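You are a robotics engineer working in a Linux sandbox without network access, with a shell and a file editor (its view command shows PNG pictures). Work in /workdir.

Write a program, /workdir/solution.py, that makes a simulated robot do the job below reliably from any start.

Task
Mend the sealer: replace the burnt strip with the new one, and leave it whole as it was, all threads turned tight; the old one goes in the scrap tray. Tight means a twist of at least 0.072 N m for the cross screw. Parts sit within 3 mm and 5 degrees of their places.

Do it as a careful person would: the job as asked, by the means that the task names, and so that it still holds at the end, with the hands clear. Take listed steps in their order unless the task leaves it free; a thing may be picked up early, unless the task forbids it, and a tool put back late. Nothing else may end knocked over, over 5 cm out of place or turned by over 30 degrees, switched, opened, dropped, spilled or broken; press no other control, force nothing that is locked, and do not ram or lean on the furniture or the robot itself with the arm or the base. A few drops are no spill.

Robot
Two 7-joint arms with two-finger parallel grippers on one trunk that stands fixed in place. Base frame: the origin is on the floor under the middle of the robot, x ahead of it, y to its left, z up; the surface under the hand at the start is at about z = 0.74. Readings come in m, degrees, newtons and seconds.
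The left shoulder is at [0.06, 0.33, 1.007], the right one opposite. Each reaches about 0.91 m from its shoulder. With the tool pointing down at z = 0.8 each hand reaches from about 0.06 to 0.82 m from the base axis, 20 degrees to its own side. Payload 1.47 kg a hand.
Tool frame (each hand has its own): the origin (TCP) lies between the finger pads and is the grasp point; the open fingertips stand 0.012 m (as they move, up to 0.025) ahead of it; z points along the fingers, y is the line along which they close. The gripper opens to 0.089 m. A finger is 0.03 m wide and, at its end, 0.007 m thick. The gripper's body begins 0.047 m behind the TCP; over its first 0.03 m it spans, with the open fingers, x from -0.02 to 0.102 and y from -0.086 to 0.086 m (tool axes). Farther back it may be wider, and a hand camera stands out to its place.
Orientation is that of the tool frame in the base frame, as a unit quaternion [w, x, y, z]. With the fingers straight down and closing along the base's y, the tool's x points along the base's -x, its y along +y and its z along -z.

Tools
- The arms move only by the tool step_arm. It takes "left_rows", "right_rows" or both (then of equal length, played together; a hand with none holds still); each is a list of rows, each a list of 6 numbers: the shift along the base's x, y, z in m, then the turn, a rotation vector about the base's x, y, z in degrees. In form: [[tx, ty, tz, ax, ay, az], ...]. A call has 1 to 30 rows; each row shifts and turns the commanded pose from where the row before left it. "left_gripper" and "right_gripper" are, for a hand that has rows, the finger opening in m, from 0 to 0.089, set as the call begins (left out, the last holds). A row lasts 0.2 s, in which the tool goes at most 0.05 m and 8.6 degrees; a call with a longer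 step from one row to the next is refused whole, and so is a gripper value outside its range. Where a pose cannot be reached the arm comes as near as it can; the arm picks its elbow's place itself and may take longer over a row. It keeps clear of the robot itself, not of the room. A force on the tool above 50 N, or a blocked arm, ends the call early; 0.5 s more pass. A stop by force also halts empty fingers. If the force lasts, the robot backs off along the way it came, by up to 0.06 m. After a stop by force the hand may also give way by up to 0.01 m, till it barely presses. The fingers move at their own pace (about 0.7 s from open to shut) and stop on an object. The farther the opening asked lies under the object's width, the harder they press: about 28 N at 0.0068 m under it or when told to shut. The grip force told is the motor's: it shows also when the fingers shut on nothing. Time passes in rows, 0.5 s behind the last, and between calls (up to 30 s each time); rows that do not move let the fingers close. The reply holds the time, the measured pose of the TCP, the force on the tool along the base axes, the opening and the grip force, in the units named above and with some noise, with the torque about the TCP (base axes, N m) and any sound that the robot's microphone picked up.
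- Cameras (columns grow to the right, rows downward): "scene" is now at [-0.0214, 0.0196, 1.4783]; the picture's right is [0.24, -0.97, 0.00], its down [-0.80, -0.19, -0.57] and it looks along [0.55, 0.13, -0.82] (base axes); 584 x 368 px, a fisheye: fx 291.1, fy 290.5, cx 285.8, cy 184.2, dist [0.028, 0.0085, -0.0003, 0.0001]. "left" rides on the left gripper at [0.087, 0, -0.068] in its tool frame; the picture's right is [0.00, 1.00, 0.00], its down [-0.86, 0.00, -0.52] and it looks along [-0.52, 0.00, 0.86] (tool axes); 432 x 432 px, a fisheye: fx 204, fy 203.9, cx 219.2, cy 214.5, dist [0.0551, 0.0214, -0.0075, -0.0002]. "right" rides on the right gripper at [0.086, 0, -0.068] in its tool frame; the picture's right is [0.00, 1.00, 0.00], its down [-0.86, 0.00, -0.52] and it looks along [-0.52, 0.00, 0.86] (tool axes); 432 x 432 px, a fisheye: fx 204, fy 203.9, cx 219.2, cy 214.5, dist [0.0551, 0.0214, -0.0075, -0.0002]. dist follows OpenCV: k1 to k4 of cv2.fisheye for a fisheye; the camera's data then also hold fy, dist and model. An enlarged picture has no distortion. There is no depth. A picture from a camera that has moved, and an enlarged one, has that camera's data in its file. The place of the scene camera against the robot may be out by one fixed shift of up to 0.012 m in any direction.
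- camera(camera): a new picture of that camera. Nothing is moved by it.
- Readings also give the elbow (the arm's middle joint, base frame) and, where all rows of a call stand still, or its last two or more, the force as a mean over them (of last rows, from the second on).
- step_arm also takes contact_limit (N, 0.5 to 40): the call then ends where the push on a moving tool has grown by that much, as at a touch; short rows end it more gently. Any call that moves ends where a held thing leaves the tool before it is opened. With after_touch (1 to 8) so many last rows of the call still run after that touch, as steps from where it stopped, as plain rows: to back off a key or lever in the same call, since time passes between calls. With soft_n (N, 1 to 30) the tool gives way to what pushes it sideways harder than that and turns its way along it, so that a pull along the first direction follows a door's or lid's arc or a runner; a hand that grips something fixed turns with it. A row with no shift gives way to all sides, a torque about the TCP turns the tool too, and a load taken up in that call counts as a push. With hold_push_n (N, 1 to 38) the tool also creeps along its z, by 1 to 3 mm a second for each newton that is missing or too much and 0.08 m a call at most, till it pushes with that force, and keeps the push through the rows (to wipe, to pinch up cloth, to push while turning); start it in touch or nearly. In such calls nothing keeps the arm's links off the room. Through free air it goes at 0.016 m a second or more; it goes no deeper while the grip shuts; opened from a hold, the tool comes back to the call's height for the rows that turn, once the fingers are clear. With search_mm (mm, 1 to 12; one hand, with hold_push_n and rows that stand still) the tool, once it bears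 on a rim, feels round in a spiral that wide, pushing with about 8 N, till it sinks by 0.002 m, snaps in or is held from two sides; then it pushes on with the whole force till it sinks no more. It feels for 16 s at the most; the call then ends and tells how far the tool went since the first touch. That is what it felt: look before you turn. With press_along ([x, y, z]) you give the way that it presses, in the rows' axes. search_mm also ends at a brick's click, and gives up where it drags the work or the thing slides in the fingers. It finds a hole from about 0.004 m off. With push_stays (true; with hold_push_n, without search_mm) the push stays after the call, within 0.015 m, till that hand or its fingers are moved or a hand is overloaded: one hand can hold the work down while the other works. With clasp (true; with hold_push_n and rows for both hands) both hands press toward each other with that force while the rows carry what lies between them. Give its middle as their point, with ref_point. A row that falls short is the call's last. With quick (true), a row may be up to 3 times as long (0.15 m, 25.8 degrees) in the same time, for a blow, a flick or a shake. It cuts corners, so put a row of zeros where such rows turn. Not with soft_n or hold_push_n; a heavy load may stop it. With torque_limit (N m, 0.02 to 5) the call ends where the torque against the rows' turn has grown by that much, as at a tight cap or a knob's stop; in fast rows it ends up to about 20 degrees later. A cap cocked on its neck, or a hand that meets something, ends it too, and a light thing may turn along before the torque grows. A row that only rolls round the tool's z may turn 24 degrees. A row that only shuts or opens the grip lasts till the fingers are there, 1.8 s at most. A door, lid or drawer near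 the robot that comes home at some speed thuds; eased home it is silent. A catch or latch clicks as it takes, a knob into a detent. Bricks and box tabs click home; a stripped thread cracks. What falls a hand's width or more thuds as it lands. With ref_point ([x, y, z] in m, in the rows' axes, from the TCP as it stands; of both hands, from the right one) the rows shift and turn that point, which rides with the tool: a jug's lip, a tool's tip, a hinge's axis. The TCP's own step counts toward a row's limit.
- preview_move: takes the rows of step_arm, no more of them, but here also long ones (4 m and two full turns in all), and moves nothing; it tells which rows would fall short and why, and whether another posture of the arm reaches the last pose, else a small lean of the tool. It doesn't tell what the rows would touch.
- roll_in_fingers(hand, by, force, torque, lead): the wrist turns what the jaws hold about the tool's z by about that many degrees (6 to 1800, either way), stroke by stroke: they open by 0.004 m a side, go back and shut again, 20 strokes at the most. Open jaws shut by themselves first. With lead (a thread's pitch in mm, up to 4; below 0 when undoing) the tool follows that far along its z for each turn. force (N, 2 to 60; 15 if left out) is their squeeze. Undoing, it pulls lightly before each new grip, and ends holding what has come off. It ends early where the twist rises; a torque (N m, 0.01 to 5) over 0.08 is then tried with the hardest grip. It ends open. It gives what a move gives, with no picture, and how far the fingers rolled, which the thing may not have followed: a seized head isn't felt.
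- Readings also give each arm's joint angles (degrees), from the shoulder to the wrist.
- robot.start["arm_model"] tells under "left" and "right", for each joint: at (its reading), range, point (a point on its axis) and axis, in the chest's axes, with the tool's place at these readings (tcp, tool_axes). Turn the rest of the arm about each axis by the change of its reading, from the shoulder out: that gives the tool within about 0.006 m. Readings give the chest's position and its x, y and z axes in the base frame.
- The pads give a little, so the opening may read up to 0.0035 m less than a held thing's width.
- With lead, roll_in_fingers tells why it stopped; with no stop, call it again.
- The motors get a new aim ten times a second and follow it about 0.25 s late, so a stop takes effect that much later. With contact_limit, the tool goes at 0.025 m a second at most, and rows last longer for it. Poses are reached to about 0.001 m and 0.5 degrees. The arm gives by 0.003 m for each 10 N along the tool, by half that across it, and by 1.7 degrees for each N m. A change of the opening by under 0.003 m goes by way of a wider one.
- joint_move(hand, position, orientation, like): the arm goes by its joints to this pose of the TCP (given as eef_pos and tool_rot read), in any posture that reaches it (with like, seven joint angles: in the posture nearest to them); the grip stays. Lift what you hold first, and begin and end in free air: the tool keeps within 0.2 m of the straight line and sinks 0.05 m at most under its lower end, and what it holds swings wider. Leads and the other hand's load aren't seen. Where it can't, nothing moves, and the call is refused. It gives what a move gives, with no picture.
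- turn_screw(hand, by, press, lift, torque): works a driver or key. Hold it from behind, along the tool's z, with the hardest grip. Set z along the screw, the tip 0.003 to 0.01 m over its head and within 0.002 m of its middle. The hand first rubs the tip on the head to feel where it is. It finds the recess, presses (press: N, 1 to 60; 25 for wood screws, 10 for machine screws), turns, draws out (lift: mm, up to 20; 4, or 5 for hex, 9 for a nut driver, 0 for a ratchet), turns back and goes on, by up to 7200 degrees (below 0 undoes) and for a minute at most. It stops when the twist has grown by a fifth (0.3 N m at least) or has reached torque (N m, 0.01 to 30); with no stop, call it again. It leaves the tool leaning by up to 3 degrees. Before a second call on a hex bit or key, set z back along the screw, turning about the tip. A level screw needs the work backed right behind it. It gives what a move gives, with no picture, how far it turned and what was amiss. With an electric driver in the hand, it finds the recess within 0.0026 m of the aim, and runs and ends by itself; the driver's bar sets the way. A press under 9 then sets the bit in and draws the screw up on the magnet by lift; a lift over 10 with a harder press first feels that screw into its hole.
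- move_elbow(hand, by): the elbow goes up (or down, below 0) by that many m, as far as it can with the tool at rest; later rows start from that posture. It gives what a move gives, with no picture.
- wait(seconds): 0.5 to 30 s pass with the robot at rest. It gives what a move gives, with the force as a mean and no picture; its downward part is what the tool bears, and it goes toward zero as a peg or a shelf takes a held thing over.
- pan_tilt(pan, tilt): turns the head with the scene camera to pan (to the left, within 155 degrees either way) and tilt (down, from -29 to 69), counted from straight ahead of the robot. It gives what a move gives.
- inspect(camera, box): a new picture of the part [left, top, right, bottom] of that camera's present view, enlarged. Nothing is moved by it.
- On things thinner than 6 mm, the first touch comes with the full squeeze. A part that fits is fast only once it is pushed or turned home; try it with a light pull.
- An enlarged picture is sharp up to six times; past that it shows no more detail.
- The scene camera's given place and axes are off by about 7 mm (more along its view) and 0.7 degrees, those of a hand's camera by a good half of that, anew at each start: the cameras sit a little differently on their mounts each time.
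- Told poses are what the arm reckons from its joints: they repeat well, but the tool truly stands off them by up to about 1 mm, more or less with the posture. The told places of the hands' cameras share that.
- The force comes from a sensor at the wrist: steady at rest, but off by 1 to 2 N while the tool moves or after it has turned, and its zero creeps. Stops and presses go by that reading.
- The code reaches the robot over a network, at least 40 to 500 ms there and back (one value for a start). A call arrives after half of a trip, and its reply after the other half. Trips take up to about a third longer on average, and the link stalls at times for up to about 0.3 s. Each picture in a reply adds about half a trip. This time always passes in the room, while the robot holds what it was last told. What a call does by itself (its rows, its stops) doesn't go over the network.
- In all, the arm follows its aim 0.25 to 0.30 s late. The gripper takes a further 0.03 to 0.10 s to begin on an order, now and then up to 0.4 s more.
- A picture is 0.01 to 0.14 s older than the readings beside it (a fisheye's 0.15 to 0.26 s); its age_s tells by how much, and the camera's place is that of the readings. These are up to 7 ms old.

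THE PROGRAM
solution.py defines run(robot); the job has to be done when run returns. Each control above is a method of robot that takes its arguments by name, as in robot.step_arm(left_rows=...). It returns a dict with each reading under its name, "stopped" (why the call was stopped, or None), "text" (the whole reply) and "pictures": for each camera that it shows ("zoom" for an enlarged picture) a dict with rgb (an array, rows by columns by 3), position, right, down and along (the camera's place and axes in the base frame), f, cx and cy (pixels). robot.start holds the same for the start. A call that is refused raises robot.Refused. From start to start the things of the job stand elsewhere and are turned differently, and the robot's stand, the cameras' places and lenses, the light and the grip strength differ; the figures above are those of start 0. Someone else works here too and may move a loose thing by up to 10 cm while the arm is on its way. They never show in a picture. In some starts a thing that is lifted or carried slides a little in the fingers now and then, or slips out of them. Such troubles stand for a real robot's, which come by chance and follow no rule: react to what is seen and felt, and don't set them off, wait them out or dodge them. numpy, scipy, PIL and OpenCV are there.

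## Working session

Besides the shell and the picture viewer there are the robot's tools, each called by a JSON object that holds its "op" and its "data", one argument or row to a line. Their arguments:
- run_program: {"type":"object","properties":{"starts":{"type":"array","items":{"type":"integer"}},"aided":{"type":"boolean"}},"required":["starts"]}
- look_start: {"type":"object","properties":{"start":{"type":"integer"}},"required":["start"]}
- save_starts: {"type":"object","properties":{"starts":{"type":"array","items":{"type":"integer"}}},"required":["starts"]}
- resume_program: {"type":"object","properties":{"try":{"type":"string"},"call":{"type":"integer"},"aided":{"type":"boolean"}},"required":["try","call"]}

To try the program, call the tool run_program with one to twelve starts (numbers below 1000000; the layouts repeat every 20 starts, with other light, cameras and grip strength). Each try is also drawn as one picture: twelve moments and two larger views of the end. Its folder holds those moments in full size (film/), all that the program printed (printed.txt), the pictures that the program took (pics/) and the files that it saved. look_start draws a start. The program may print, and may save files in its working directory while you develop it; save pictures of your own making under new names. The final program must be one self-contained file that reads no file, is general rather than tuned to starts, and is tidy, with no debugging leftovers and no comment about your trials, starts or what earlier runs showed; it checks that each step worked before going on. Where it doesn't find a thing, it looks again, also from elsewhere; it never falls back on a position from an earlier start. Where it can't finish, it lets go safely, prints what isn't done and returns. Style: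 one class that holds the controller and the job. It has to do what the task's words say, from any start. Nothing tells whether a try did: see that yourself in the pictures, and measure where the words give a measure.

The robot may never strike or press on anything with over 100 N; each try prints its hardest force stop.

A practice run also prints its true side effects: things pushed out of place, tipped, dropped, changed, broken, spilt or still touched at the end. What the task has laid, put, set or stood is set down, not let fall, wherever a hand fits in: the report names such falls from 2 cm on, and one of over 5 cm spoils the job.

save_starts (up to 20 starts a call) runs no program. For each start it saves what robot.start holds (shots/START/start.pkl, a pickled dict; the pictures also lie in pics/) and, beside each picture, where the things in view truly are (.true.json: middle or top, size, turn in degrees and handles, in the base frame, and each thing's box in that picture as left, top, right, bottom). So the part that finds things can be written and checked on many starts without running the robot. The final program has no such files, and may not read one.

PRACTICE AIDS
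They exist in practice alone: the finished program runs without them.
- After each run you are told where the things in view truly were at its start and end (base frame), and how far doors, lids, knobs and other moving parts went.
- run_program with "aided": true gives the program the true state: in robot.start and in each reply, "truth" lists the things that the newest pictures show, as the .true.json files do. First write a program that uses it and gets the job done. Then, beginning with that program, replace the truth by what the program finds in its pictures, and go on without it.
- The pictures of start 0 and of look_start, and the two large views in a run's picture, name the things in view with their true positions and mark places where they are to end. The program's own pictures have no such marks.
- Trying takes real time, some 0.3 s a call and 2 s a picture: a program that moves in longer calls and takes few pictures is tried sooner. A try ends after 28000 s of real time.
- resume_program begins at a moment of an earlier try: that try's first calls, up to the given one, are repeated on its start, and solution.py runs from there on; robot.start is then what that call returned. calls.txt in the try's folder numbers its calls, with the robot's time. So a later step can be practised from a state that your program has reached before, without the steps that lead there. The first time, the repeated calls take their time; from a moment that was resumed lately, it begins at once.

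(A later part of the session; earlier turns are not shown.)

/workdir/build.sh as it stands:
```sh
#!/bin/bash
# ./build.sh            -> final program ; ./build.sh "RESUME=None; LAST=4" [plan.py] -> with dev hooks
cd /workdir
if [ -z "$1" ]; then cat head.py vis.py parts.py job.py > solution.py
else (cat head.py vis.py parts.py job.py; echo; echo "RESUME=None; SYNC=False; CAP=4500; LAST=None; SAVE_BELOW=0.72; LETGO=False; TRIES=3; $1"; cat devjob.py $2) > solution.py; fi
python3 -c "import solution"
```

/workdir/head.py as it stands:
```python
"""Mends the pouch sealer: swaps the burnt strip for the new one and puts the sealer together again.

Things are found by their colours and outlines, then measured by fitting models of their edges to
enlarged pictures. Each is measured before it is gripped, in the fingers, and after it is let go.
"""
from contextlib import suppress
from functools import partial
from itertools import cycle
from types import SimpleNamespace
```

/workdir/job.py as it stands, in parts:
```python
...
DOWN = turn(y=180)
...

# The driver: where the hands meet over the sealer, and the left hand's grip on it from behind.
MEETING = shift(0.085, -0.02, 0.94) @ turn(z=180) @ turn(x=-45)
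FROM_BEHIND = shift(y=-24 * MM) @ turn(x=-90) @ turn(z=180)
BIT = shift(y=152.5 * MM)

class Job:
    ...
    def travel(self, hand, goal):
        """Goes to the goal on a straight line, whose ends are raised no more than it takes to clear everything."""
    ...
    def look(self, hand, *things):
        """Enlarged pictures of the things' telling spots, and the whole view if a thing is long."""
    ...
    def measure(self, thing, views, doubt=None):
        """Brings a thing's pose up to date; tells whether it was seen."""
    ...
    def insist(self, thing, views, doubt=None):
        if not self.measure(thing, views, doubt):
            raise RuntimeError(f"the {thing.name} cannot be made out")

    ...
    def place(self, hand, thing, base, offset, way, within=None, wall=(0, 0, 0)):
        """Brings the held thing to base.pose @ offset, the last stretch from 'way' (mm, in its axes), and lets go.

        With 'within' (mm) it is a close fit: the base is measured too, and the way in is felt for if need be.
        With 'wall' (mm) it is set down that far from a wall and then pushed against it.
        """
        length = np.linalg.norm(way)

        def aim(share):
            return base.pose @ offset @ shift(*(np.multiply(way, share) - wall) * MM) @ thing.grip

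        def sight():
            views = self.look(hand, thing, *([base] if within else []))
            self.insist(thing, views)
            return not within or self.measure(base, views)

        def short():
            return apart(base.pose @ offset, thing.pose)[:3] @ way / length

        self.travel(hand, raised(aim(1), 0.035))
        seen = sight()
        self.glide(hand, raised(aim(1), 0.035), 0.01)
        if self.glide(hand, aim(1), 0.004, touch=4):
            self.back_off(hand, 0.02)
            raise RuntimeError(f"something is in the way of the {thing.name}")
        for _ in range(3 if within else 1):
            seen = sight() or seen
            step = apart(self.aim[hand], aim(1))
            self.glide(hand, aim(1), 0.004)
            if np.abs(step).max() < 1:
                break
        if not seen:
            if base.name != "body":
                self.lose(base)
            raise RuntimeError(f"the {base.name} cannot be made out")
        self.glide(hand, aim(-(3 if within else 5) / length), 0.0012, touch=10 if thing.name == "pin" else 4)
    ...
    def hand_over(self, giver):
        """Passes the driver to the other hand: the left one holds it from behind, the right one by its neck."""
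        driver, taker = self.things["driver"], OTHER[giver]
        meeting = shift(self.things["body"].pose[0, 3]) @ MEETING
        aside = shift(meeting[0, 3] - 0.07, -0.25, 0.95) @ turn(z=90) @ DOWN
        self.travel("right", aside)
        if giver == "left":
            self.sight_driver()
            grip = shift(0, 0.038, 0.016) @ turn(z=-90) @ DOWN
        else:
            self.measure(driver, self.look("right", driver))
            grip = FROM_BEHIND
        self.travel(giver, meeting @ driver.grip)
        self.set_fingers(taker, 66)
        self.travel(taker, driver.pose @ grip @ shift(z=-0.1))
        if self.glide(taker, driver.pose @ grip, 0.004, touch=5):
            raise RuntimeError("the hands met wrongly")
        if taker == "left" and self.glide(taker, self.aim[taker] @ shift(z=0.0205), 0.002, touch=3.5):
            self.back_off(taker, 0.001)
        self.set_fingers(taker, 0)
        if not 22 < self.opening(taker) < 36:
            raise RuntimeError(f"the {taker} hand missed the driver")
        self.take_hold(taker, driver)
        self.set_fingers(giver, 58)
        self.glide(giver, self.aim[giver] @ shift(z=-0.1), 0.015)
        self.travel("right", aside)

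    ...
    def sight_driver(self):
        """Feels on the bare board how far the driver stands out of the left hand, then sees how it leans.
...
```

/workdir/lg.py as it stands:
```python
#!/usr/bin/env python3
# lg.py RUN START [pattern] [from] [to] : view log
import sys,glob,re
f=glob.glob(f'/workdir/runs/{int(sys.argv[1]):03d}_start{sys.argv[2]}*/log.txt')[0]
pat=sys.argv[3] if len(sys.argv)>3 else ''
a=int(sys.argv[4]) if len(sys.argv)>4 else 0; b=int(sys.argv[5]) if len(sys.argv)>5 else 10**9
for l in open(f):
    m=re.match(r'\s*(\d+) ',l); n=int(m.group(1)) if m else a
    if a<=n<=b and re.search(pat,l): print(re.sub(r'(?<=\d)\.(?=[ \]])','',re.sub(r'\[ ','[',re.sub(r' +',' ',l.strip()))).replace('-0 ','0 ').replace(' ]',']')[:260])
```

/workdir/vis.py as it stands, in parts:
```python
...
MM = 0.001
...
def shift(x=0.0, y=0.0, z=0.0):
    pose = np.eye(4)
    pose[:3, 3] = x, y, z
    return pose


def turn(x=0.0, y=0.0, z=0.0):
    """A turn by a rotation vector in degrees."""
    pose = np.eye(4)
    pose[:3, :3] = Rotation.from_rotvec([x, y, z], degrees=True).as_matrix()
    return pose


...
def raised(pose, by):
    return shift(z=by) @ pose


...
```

View /tmp/o.png

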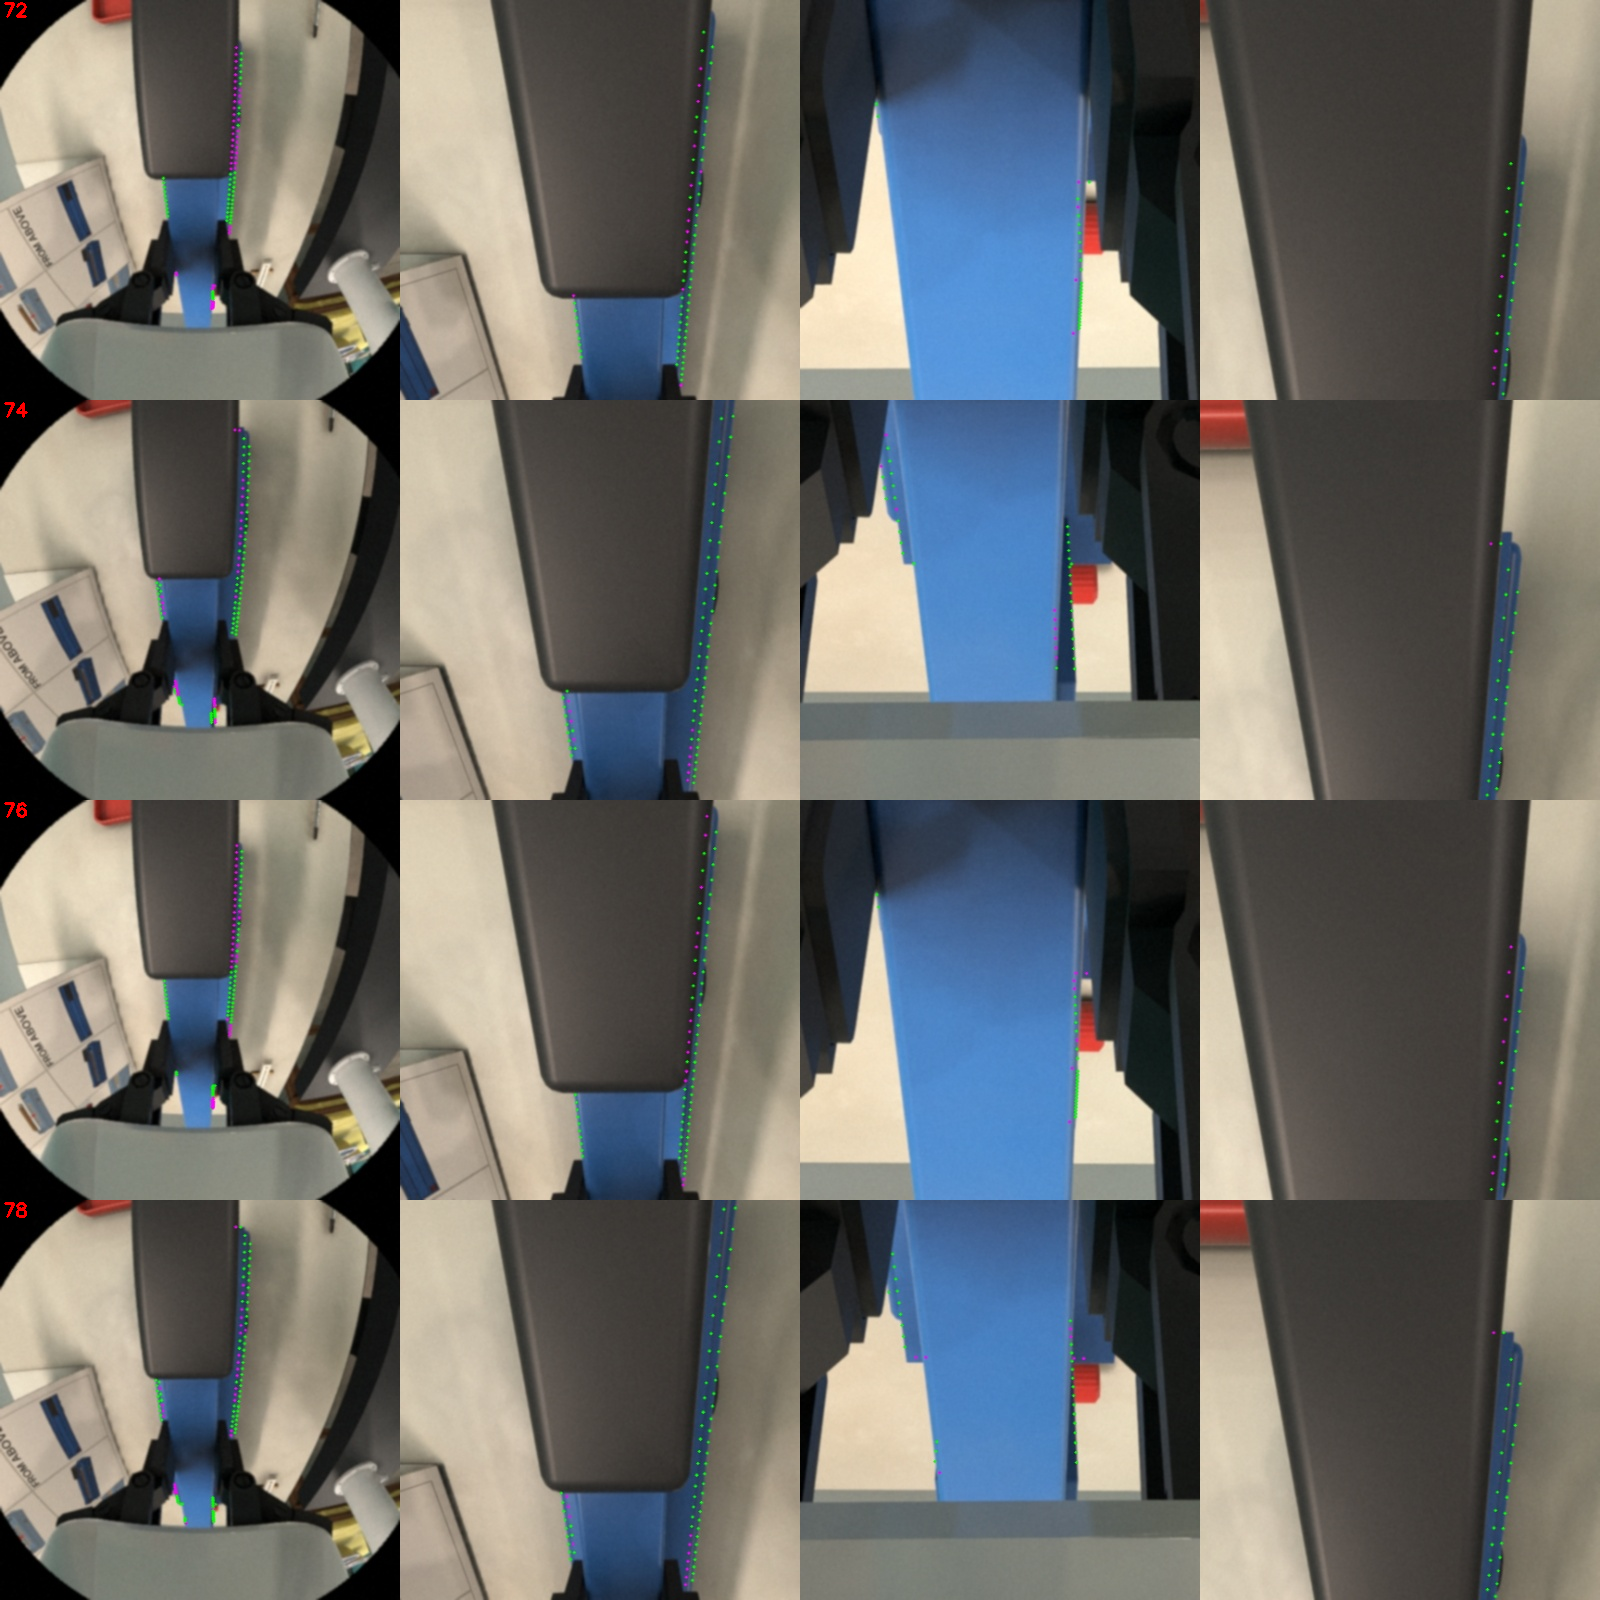

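```bash
cd /workdir && ./lg.py 33 103 '' 318 332; echo; ./lg.py 33 115 '' 317 328; echo; ./lg.py 33 100 '' 393 429 | grep -v truth
```

```text
322 547 fit62 body 0.89 moved [-0.47 0.56 0 0 0 -0.1] at [400.98 -20.46 814 0 0 -0.11]
322 547 fit63 right screw 0.87 moved [-0.04 -0.04 -0.18 0 0 0] at [-0.04 -118.04 3.21 0 0 0]
322 547 HEIGHT right screw 0.2 threaded None
322 547 truth cross screw [1 -118 -1] yaw -111.0 tilt 0 z [-9 7]
322 547 STEP 6 put the driver back real 777
323 555 step_ r 26 [414.6 -256.3 952.8] [0 -6.7 89.7] F [-20.0, -19.2, 6.0] w 58.4 [-1, -24, 11, 144, 10, 56, 94]
323 555 TROUBLE the right arm fell short of its aim
324 556 step_ r 1 [416.8 -254.5 952.3] [0.4 -2.9 89.3] F [-23.6, -27.5, 9.6] w 58.4
325 558 step_ r 1 [416.1 -250.8 951.3] [1.4 -3 89.2] F [-22.2, -31.8, 8.9] w 58.4
326 559 step_ l 5 [460.9 -35.2 970] [-1.3 -2.4 84.5] F [-0.2, 0.2, -0.9] w 28.9
326 559 TROUBLE the left arm fell short of its aim
327 560 step_ r 1 [416.2 -249.3 949.8] [0.1 0 89.9] F [0.1, -0.1, -0.4] w 58.4
328 561 step_ l 2 [483.4 -16.7 955.3] [0.4 0.1 89.8] F [0.2, 0.0, -0.2] w 28.9
329 565 step_ l 21 [483.9 -17.2 909.4] [0.5 0.1 89.8] F [-0.1, 0.3, 0.2] w 28.9 [29, 18, 12, 103, -4, 59, -48] stopped in row 14 (left hand): TOUCH;
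330 566 step_ l 4 [482.8 -16.3 959.3] [0.4 0.1 89.9] F [0.0, 0.0, -1.0] w 28.9

320 535 fit62 body 0.91 moved [0.01 0.07 0 0 0 -0.05] at [502.02 -19.33 814 0 0 0.01]
320 535 fit63 right screw 0.92 moved [0 -0.02 -0.2 0 0 0] at [0 -118.02 2.95 0 0 0]
320 535 HEIGHT right screw -0.0 threaded None
320 535 truth cross screw [0 -119 -1] yaw -113.0 tilt 0 z [-9 7]
320 535 STEP 6 put the driver back real 755
321 542 step_ r 26 [512.7 -255.8 953.2] [-1.1 -6.1 91.3] F [-23.4, -12.8, 5.3] w 58.3 [14, -4, -6, 126, 3, 54, 95]
321 542 TROUBLE the right arm fell short of its aim
322 543 step_ r 1 [513.9 -253 951.1] [0 -1.8 90.3] F [-30.5, -18.7, 9.1] w 58.3
323 543 step_ r 1 [512.9 -252 949.9] [-0.4 -0.9 89.7] F [-30.0, -16.3, 8.4] w 58.3
324 545 step_ l 5 [564.9 -29.5 980.8] [-1.9 -1.8 84.6] F [0.0, 0.1, -0.7] w 28.8
324 545 TROUBLE the left arm fell short of its aim
325 546 step_ r 1 [516.5 -249.7 949.5] [0.1 -0.1 89.6] F [0.4, 0.2, 0.1] w 58.3
326 547 step_ l 2 [581.4 -9.8 953.7] [0.3 0.1 89.8] F [0.0, 0.2, -1.1] w 28.8
327 550 step_ l 20 [581.8 -9.8 909.4] [0.1 0 89.8] F [-0.1, 0.1, 0.5] w 28.8 [33, 33, 0, 81, 0, 66, -57] stopped in row 13 (left hand): TOUCH;
328 552 step_ l 4 [581.2 -9.3 959.2] [0.3 0.1 89.8] F [0.0, -0.3, -0.8] w 28.8

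393 679 fit73 arm H 1.00 moved [-0.05 0.14 0.22 0.17 0 0.02] at [1.32 -4.78 28.3 0.24 0.06 0.36]
393 679 fit74 body 0.55 moved [-0.03 0.08 0 0 0 -0.08] at [403.49 33.4 814 0 0 0]
394 683 step_ l 1 [403.4 8.7 889.6] [0.1 -0.1 89.7] F [-0.3, 0.1, -3.0] w 26.0
395 687 step_ l 26 [403.3 9.2 873.3] [0 -0.1 89.7] F [-0.4, -1.0, -0.1] w 26.0 [42, 7, 1, 125, 0, 48, -47] stopped in row 16 (left hand): TOUCH;
396 694 step_ l 1 [401.1 10.3 862.3] [-3.6 3.8 89.4] F [-0.1, -0.4, -0.1] w 26.0 the left tool went since the first touch: [-0.0025, 0.0013, -0.011] | stopped in row 1 (left hand): it sank and bears again, or is held from two sides; the commanded pose is now t
399 695 fit75 arm H 1.00 moved [-0.01 3.3 5.38 6.93 -0.02 -0.13] at [-0.59 -3.4 4.54 2.03 0.27 -0.39]
400 698 step_ l 6 [401.5 9.8 885.2] [-3.3 3.7 89.4] F [-0.3, -0.1, -2.9] w 26.0
400 698 TROUBLE the arm stopped 4.5 mm short of its place
401 700 step_ l 8 [402.1 9.8 916.2] [-3.3 3.7 89.4] F [-0.1, 0.2, -3.4] w 26.0
402 701 step_ l 2 [403.5 11.6 922.5] [-5.5 5.6 89.8] F [0.1, 0.2, -2.7] w 26.0
407 703 fit76 arm H 0.99 moved [0.15 -0.34 -0.15 -0.3 0.2 -0.21] at [1.53 -4.77 63.92 -0.31 0.4 -0.27]
407 703 fit77 body 0.67 moved [0.13 0.77 0 0 0 -0.17] at [403.62 34.17 814 0 0 -0.17]
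408 707 step_ l 1 [403.2 11 922.6] [-5.9 5.2 89.7] F [0.0, 0.2, -2.5] w 26.0
409 709 step_ l 9 [402.9 12 887.7] [-4.8 4.2 89.8] F [0.3, 0.6, -1.4] w 26.0
414 710 fit78 arm H 0.99 moved [-0.04 -0.09 -0.25 -0.03 -0.11 0.06] at [1.58 -4.14 29.1 0.81 -0.27 -0.06]
414 710 fit79 body 0.75 moved [0.2 -0.23 0 0 0 0.12] at [403.82 33.94 814 0 0 -0.04]
415 713 step_ l 1 [402.8 11.5 888.1] [-5.2 4.6 89.7] F [0.1, 0.5, -1.0] w 26.0
416 717 step_ l 27 [403.9 11.4 872.9] [-5.3 4.6 89.8] F [-0.4, -0.4, -1.9] w 26.0 [39, 4, 2, 130, 7, 41, -54] stopped in row 16 (left hand): TOUCH;
417 723 step_ l 1 [401.1 9.6 862] [-8 8.5 89.3] F [-0.9, -0.1, -2.3] w 26.0 the left tool went since the first touch: [-0.0034, -0.0014, -0.0108] | stopped in row 1 (left hand): it sank and bears again, or is held from two sides; the commanded pose is now the 
420 724 fit80 arm H 0.99 moved [-0.47 -1.44 -8.82 0.49 -0.91 0.65] at [-1.46 -11.73 -6.49 -3.36 -0.51 0.23]
421 728 step_ l 12 [401 14.5 862] [-8 8.4 89.3] F [0.4, -0.6, -3.3] w 26.0 stopped in row 10 (left hand): TOUCH;
422 729 step_ l 1 [401.1 14.4 862.3] [-8 8.4 89.3] F [0.2, 0.0, -0.9] w 35.6
423 731 step_ l 8 [401.3 20.5 891.8] [-8 8.4 89.3] F [0.2, -0.2, 0.0] w 35.6
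424 732 step_ l 1 [401.5 24.7 915.5] [-8 8.4 89.3] F [-0.2, 0.0, 0.6] w 35.6
429 734 fit81 arm 0.94 moved [-1.22 -3.49 0 0 0 -0.29] at [-1.22 -3.49 0 0 0 -0.29]
429 734 RELEASED arm [-1.22 -3.49 0 0 0 -0.29]
429 734 STEP 8 push the hinge pin in real 919
```

```bash
cd /workdir && for s in 100 101 102 103 107 113 115 104; do echo "== $s"; ./lg.py 33 $s 'DRIVER|HEIGHT| turn \{' | cut -c1-150 | sed 's/^[0-9]* //' | sed "s/'time_s.*'stopped'//" ; done; ./lg.py 33 104 '' 352 380 | cut -c1-170
```

```text
== 100
354 DRIVER True tip [-0.2 1 157.4] lean [0.5 0.3] w 29.2
360 HEIGHT right screw 0.4 threaded None
428 turn {'stopped': 'the bit has found no recess', 'time_s': 427.6, 'turned': 0.0}
440 DRIVER True tip [-1.5 1 157.5] lean [0.2 0.3] w 29.2
445 HEIGHT right screw 0.3 threaded None
471 DRIVER True tip [-1.5 0.8 157.7] lean [0.3 0.3] w 29.2
477 HEIGHT right screw 0.5 threaded None
497 turn {'stopped': 'the twist has grown', 'time_s': 496.8, 'turned': 5.0}
513 DRIVER True tip [-1.1 0.6 157.6] lean [0.5 0.3] w 29.2
518 HEIGHT right screw 0.2 threaded None
541 turn {'stopped': 'the twist has grown', 'time_s': 541.1, 'turned': 83.0}
554 DRIVER True tip [-1.5 0.8 157.3] lean [0.3 0.4] w 29.2
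559 HEIGHT right screw 0.3 threaded None
578 DRIVER True tip [-1.6 0.8 157.6] lean [0.4 0.4] w 29.2
== 101
305 DRIVER True tip [2.9 -0.1 158.1] lean [1 0.2] w 28.9
309 HEIGHT right screw 0.6 threaded None
366 turn {'stopped': None, 'time_s': 365.9, 'turned': -99.0}
381 DRIVER True tip [1.9 0.1 158.2] lean [0.7 0.1] w 28.9
385 HEIGHT right screw 1.2 threaded None
409 DRIVER True tip [1.9 0 158.2] lean [0.8 0.1] w 28.9
413 HEIGHT right screw 1.3 threaded None
467 turn {'stopped': 'the twist has grown', 'time_s': 467.0, 'turned': 4.0}
479 DRIVER True tip [2.5 -0.2 158] lean [1 0] w 28.9
483 HEIGHT right screw 0.8 threaded None
501 turn {'stopped': 'the twist has grown', 'time_s': 500.6, 'turned': 20.0}
512 DRIVER True tip [2 -0.2 158.2] lean [0.9 0] w 28.9
516 HEIGHT right screw 0.8 threaded None
532 DRIVER True tip [2.1 -0.2 158.1] lean [0.8 0] w 28.9
== 102
322 DRIVER True tip [-0.7 -0.5 157] lean [-0.1 -0.1] w 29.3
326 HEIGHT right screw 0.3 threaded None
376 turn {'stopped': None, 'time_s': 375.9, 'turned': -99.0}
389 DRIVER True tip [0 0.4 157.4] lean [0.3 0.2] w 29.3
394 HEIGHT right screw 0.8 threaded None
420 DRIVER True tip [-0.2 0.1 156.7] lean [0 0.1] w 28.8
424 HEIGHT right screw 0.8 threaded None
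492 turn {'stopped': 'the bit has found no recess', 'time_s': 491.6, 'turned': 0.0}
505 DRIVER True tip [-0.5 -0.1 156.7] lean [-0.1 0.1] w 28.8
509 HEIGHT right screw 0.9 threaded None
576 turn {'stopped': 'the bit has found no recess', 'time_s': 576.5, 'turned': 0.0}
590 DRIVER True tip [-1.1 0 156.7] lean [-0.4 0.1] w 28.8
594 HEIGHT right screw 0.9 threaded None
635 turn {'stopped': 'the twist has grown', 'time_s': 634.9, 'turned': 208.0}
647 DRIVER True tip [-1.4 0.1 156.8] lean [-0.4 0.1] w 28.8
652 HEIGHT right screw 0.4 threaded None
667 turn {'stopped': 'the twist has grown', 'time_s': 667.4, 'turned': 4.0}
678 DRIVER True tip [-1.8 0.9 172.2] lean [-1.1 0.5] w 29.3
682 HEIGHT right screw 0.2 threaded None
698 DRIVER True tip [-1.8 0.7 172.2] lean [-1.2 0.4] w 29.3
== 103
347 DRIVER True tip [-4.8 4.6 157.4] lean [-0.8 1.8] w 29.3
352 HEIGHT right screw 0.4 threaded None
401 turn {'stopped': None, 'time_s': 400.8, 'turned': -99.0}
414 DRIVER True tip [-5.1 3.1 157.5] lean [-1 1.3] w 29.3
419 HEIGHT right screw 0.8 threaded None
445 DRIVER True tip [-5.2 2.6 157.6] lean [-1 1.1] w 28.9
450 HEIGHT right screw 0.9 threaded None
482 turn {'stopped': 'the twist has grown', 'time_s': 482.0, 'turned': 171.0}
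497 DRIVER True tip [-6.2 1.6 157.5] lean [-1.4 0.7] w 28.9
502 HEIGHT right screw 0.4 threaded None
529 turn {'stopped': 'the twist has grown', 'time_s': 529.4, 'turned': 52.0}
542 DRIVER True tip [-6.4 1.1 157.3] lean [-1.5 0.5] w 28.9
547 HEIGHT right screw 0.2 threaded None
568 DRIVER True tip [-6.4 1 157.5] lean [-1.5 0.5] w 28.9
== 107
344 DRIVER True tip [0.7 -1.1 157.9] lean [1 -0.4] w 28.8
349 HEIGHT right screw 0.3 threaded None
402 turn {'stopped': None, 'time_s': 401.5, 'turned': -98.0}
415 DRIVER True tip [1.9 -0.1 157.8] lean [1.5 -0.1] w 28.8
420 HEIGHT right screw 0.6 threaded None
446 DRIVER True tip [1.8 -0.1 157.9] lean [1.5 0] w 28.8
450 HEIGHT right screw 0.7 threaded None
492 turn {'stopped': 'the twist has grown', 'time_s': 492.4, 'turned': 117.0}
508 DRIVER True tip [1.3 -0.5 157.6] lean [1.4 -0.1] w 28.8
513 HEIGHT right screw 0.3 threaded None
534 turn {'stopped': 'the twist has grown', 'time_s': 534.1, 'turned': 0.0}
549 DRIVER True tip [1.9 -0.5 157.5] lean [1.6 -0.2] w 28.8
554 HEIGHT right screw 0.3 threaded None
571 DRIVER True tip [1.8 -0.4 157.9] lean [1.6 -0.1] w 28.8
== 113
334 DRIVER True tip [-2.9 2.5 158.1] lean [-0.5 1.1] w 28.8
338 HEIGHT right screw 0.5 threaded None
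388 turn {'stopped': None, 'time_s': 388.2, 'turned': -99.0}
401 DRIVER True tip [-3.2 1.8 158.1] lean [-0.6 0.9] w 28.8
405 HEIGHT right screw 1.1 threaded None
430 DRIVER True tip [-2 0.5 158.1] lean [-0.2 0.4] w 28.8
434 HEIGHT right screw 1.0 threaded None
464 turn {'stopped': 'the twist has grown', 'time_s': 464.4, 'turned': 65.0}
476 DRIVER True tip [-2.2 0.3 158.1] lean [-0.3 0.3] w 28.8
481 HEIGHT right screw 0.7 threaded None
502 turn {'stopped': 'the twist has grown', 'time_s': 501.7, 'turned': 0.0}
517 DRIVER True tip [-2.3 0.3 158.1] lean [-0.3 0.3] w 28.8
522 HEIGHT right screw 0.6 threaded None
538 DRIVER True tip [-2.3 0.3 158.3] lean [-0.3 0.3] w 28.8
== 115
318 DRIVER True tip [-0.1 -1.3 157.2] lean [0.3 -0.4] w 28.8
322 HEIGHT right screw 0.1 threaded None
380 turn {'stopped': None, 'time_s': 380.4, 'turned': -99.0}
397 DRIVER True tip [-0.7 -0.7 157] lean [0.1 -0.2] w 28.8
401 HEIGHT right screw 0.6 threaded None
426 DRIVER True tip [-0.6 -0.6 157.1] lean [0.1 -0.1] w 28.8
430 HEIGHT right screw 0.6 threaded None
475 turn {'stopped': 'the twist has grown', 'time_s': 475.3, 'turned': 111.0}
488 DRIVER True tip [-0.6 -0.7 157.2] lean [0.2 -0.2] w 28.8
492 HEIGHT right screw 0.2 threaded None
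515 turn {'stopped': 'the twist has grown', 'time_s': 515.3, 'turned': 4.0}
530 DRIVER True tip [-0.4 -0.6 157.2] lean [0.3 -0.1] w 28.8
535 HEIGHT right screw -0.0 threaded None
553 DRIVER True tip [-0.4 -0.5 157.4] lean [0.3 -0.1] w 28.8
== 104
398 DRIVER True tip [-0.3 -0.7 157.8] lean [-0.1 -0.2] w 28.8
404 HEIGHT right screw -0.0 threaded None
454 turn {'stopped': None, 'time_s': 454.5, 'turned': -99.0}
469 DRIVER True tip [-1 0.2 157.8] lean [-0.3 0.2] w 28.8
475 HEIGHT right screw 0.7 threaded None
504 DRIVER True tip [1.3 0.3 157.2] lean [0.4 0.3] w 28.8
510 HEIGHT right screw 0.7 threaded None
562 turn {'stopped': 'the twist has grown', 'time_s': 561.7, 'turned': 183.0}
575 DRIVER True tip [1.6 0 157.4] lean [0.6 0.2] w 28.8
582 HEIGHT right screw 0.2 threaded None
651 turn {'stopped': 'the bit has found no recess', 'time_s': 651.2, 'turned': 0.0}
665 DRIVER True tip [2.9 0.3 157.2] lean [0.9 0.3] w 28.8
671 HEIGHT right screw -0.1 threaded None
701 turn {'stopped': 'the twist has grown', 'time_s': 700.9, 'turned': 3.0}
714 DRIVER True tip [3.9 0.4 157.4] lean [1.2 0.3] w 28.8
720 HEIGHT right screw 0.0 threaded None
740 DRIVER True tip [4 0.4 157.5] lean [1.2 0.3] w 28.8
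352 755 step_ r 7 [487.1 -128.8 994.9] [34.7 -34.7 85.6] F [0.2, 0.0, -0.1] w 66.3
353 761 step_ r 25 [486.9 -59.4 924.6] [35 -35.3 85.5] F [0.0, 0.2, 0.0] w 66.3 [7, 4, 11, 129, 60, 50, 66]
354 762 step_ r 1 [487.2 -59.5 924.4] [35 -35.2 85.2] F [1.6, -0.2, 0.1] w 26.4
355 763 step_ l 1 [487.8 -17.5 943.3] [-27.3 -48.4 -115.2] F [-0.1, 0.4, 0.3] w 58.0
356 766 step_ l 7 [489 53.6 1012.8] [-27.3 -48.4 -115.2] F [-0.3, 0.0, 0.2] w 58.0
357 768 step_ r 7 [418 -250.3 950.8] [0.1 0.3 89.8] F [-0.1, 0.0, -1.2] w 26.4
358 770 step_ r 5 [417.7 -250.5 968.9] [0.1 0.3 89.8] F [0.0, 0.0, -0.9] w 26.4
359 776 step_ l 22 [330.6 500.6 1050.1] [0.1 -0.1 90.3] F [-0.4, 0.0, -0.2] w 58.0 [-1, -35, -23, 132, -14, 81, -108]
360 782 step_ r 26 [270.2 -277.2 833.1] [-3.1 -2.9 -101.2] F [0.1, 0.0, 0.3] w 0.0 [27, -42, -14, 175, -16, 50, -50] stopped in row 26 (right hand): the held thing left t
360 782 TROUBLE the driver slipped out of the fingers
361 783 step_ r 1 [270.7 -277.1 833.5] [-3 -2.9 -101.2] F [0.1, 0.0, 0.1] w 12.1
362 786 step_ r 13 [271 -275 882.7] [-2.9 -2.9 -101.2] F [-0.3, -0.1, -0.1] w 12.1
363 788 step_ l 1 [329.7 500.3 1050.2] [0.1 -0.1 90.2] F [0.0, 0.1, 0.1] w 58.0
364 789 step_ r 4 [282.7 -316.1 992] [0.3 -0.1 -89.8] F [0.0, 0.0, -0.1] w 12.1
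366 791 fit68 driver 0.01 moved [15.63 -8.9 -0.59 0 0.15 -2.28] at [-125.23 -359.31 -46.8 -3.8 0.09 -2.73]
368 791 fit69 driver 0.66 moved [1.36 0.94 0.06 0 -0.02 0.34] at [-112.86 -352.83 -46.8 -3.72 0.94 -28.44]
371 791 fit70 driver 0.63 moved [-0.58 0.39 0.03 0 0.02 -0.31] at [-113.18 -352.22 -46.8 -3.72 0.95 -28.76]
372 791 fit71 driver 0.01 moved [16.51 -8.31 3.52 10.77 0.3 -6.57] at [-124.34 -358.45 -42.74 6.97 0.05 -7.01]
373 791 fit72 driver 0.79 moved [1.49 1.65 -0.64 6.7 -0.3 1.47] at [-112.42 -352.31 -47.55 2.78 -0.98 -27.31]
376 791 fit73 driver 0.81 moved [-0.45 0.1 -0.69 0.14 0.15 -0.33] at [-112.76 -351.99 -48.23 2.96 -0.85 -27.64]
376 791 SPOT driver right [-112.76 -351.99 -48.23 2.96 -0.85 -27.64] askew
376 791 truth cross screwdriver [-89 -310 -41] yaw 61.0 tilt 23 z [-71 -11]
377 807 step_ r 5 [306.4 -292.7 858.9] [2.9 1.9 -117.5] F [-0.1, 0.1, -0.1] w 12.1
378 808 step_ r 1 [306.1 -292.8 858.8] [3.2 1.8 -117.4] F [0.2, -0.2, 0.0] w 42.8
```

```bash
cd /workdir && python3 - <<'EOF'
s=open('job.py').read()
old=s[s.index('        def sight():\n            views = self.look(hand, thing, *([base]'):s.index('        def short():')]
s=s.replace(old,'''        def sight(base_too):
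            views = self.look(hand, thing, *([base] if base_too else []))
            self.insist(thing, views)
            return base_too and self.measure(base, views)

''')
s=s.replace('''        self.travel(hand, raised(aim(1), 0.035))
        seen = sight()
''','''        self.travel(hand, shift(-0.09 if covering else 0, 0, 0.035) @ aim(1))
        seen = sight(within) or not within
''')
s=s.replace("            seen = sight() or seen\n","            seen = sight(within and not covering) or seen\n")
s=s.replace('''        length = np.linalg.norm(way)

        def aim(share):''','''        length, covering = np.linalg.norm(way), within and thing.name == "arm"

        def aim(share):''')
s=s.replace('''        With 'wall' (mm) it is set down that far from a wall and then pushed against it.
''','''        With 'wall' (mm) it is set down that far from a wall and then pushed against it.
        The arm hides the sealer from straight above, so the sealer is then measured from beside.
''')
old='''        self.travel("right", aside)
        if giver == "left":
            self.sight_driver()
            grip = shift(0, 0.038, 0.016) @ turn(z=-90) @ DOWN
        else:
            self.measure(driver, self.look("right", driver))
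            grip = FROM_BEHIND
'''
new='''        if giver == "left":
            self.sight_driver()
        self.travel("right", aside)
        if giver == "right":
            self.measure(driver, self.look("right", driver))
        grip = FROM_BEHIND if taker == "left" else BY_NECK
'''
assert old in s; s=s.replace(old,new)
s=s.replace('''# The driver: where the hands meet over the sealer, and the left hand's grip on it from behind.''','''# The driver: where the hands meet over the sealer, the left and the right hand's grip on it, and its tip.''')
s=s.replace('''BIT = shift(y=152.5 * MM)''','''BY_NECK = shift(0, 38 * MM, 16 * MM) @ turn(z=-90) @ DOWN
BIT = shift(y=152.5 * MM)''')
open('job.py','w').write(s)
EOF
nproc; ./build.sh "CAP=5600"
```

```text
2
```

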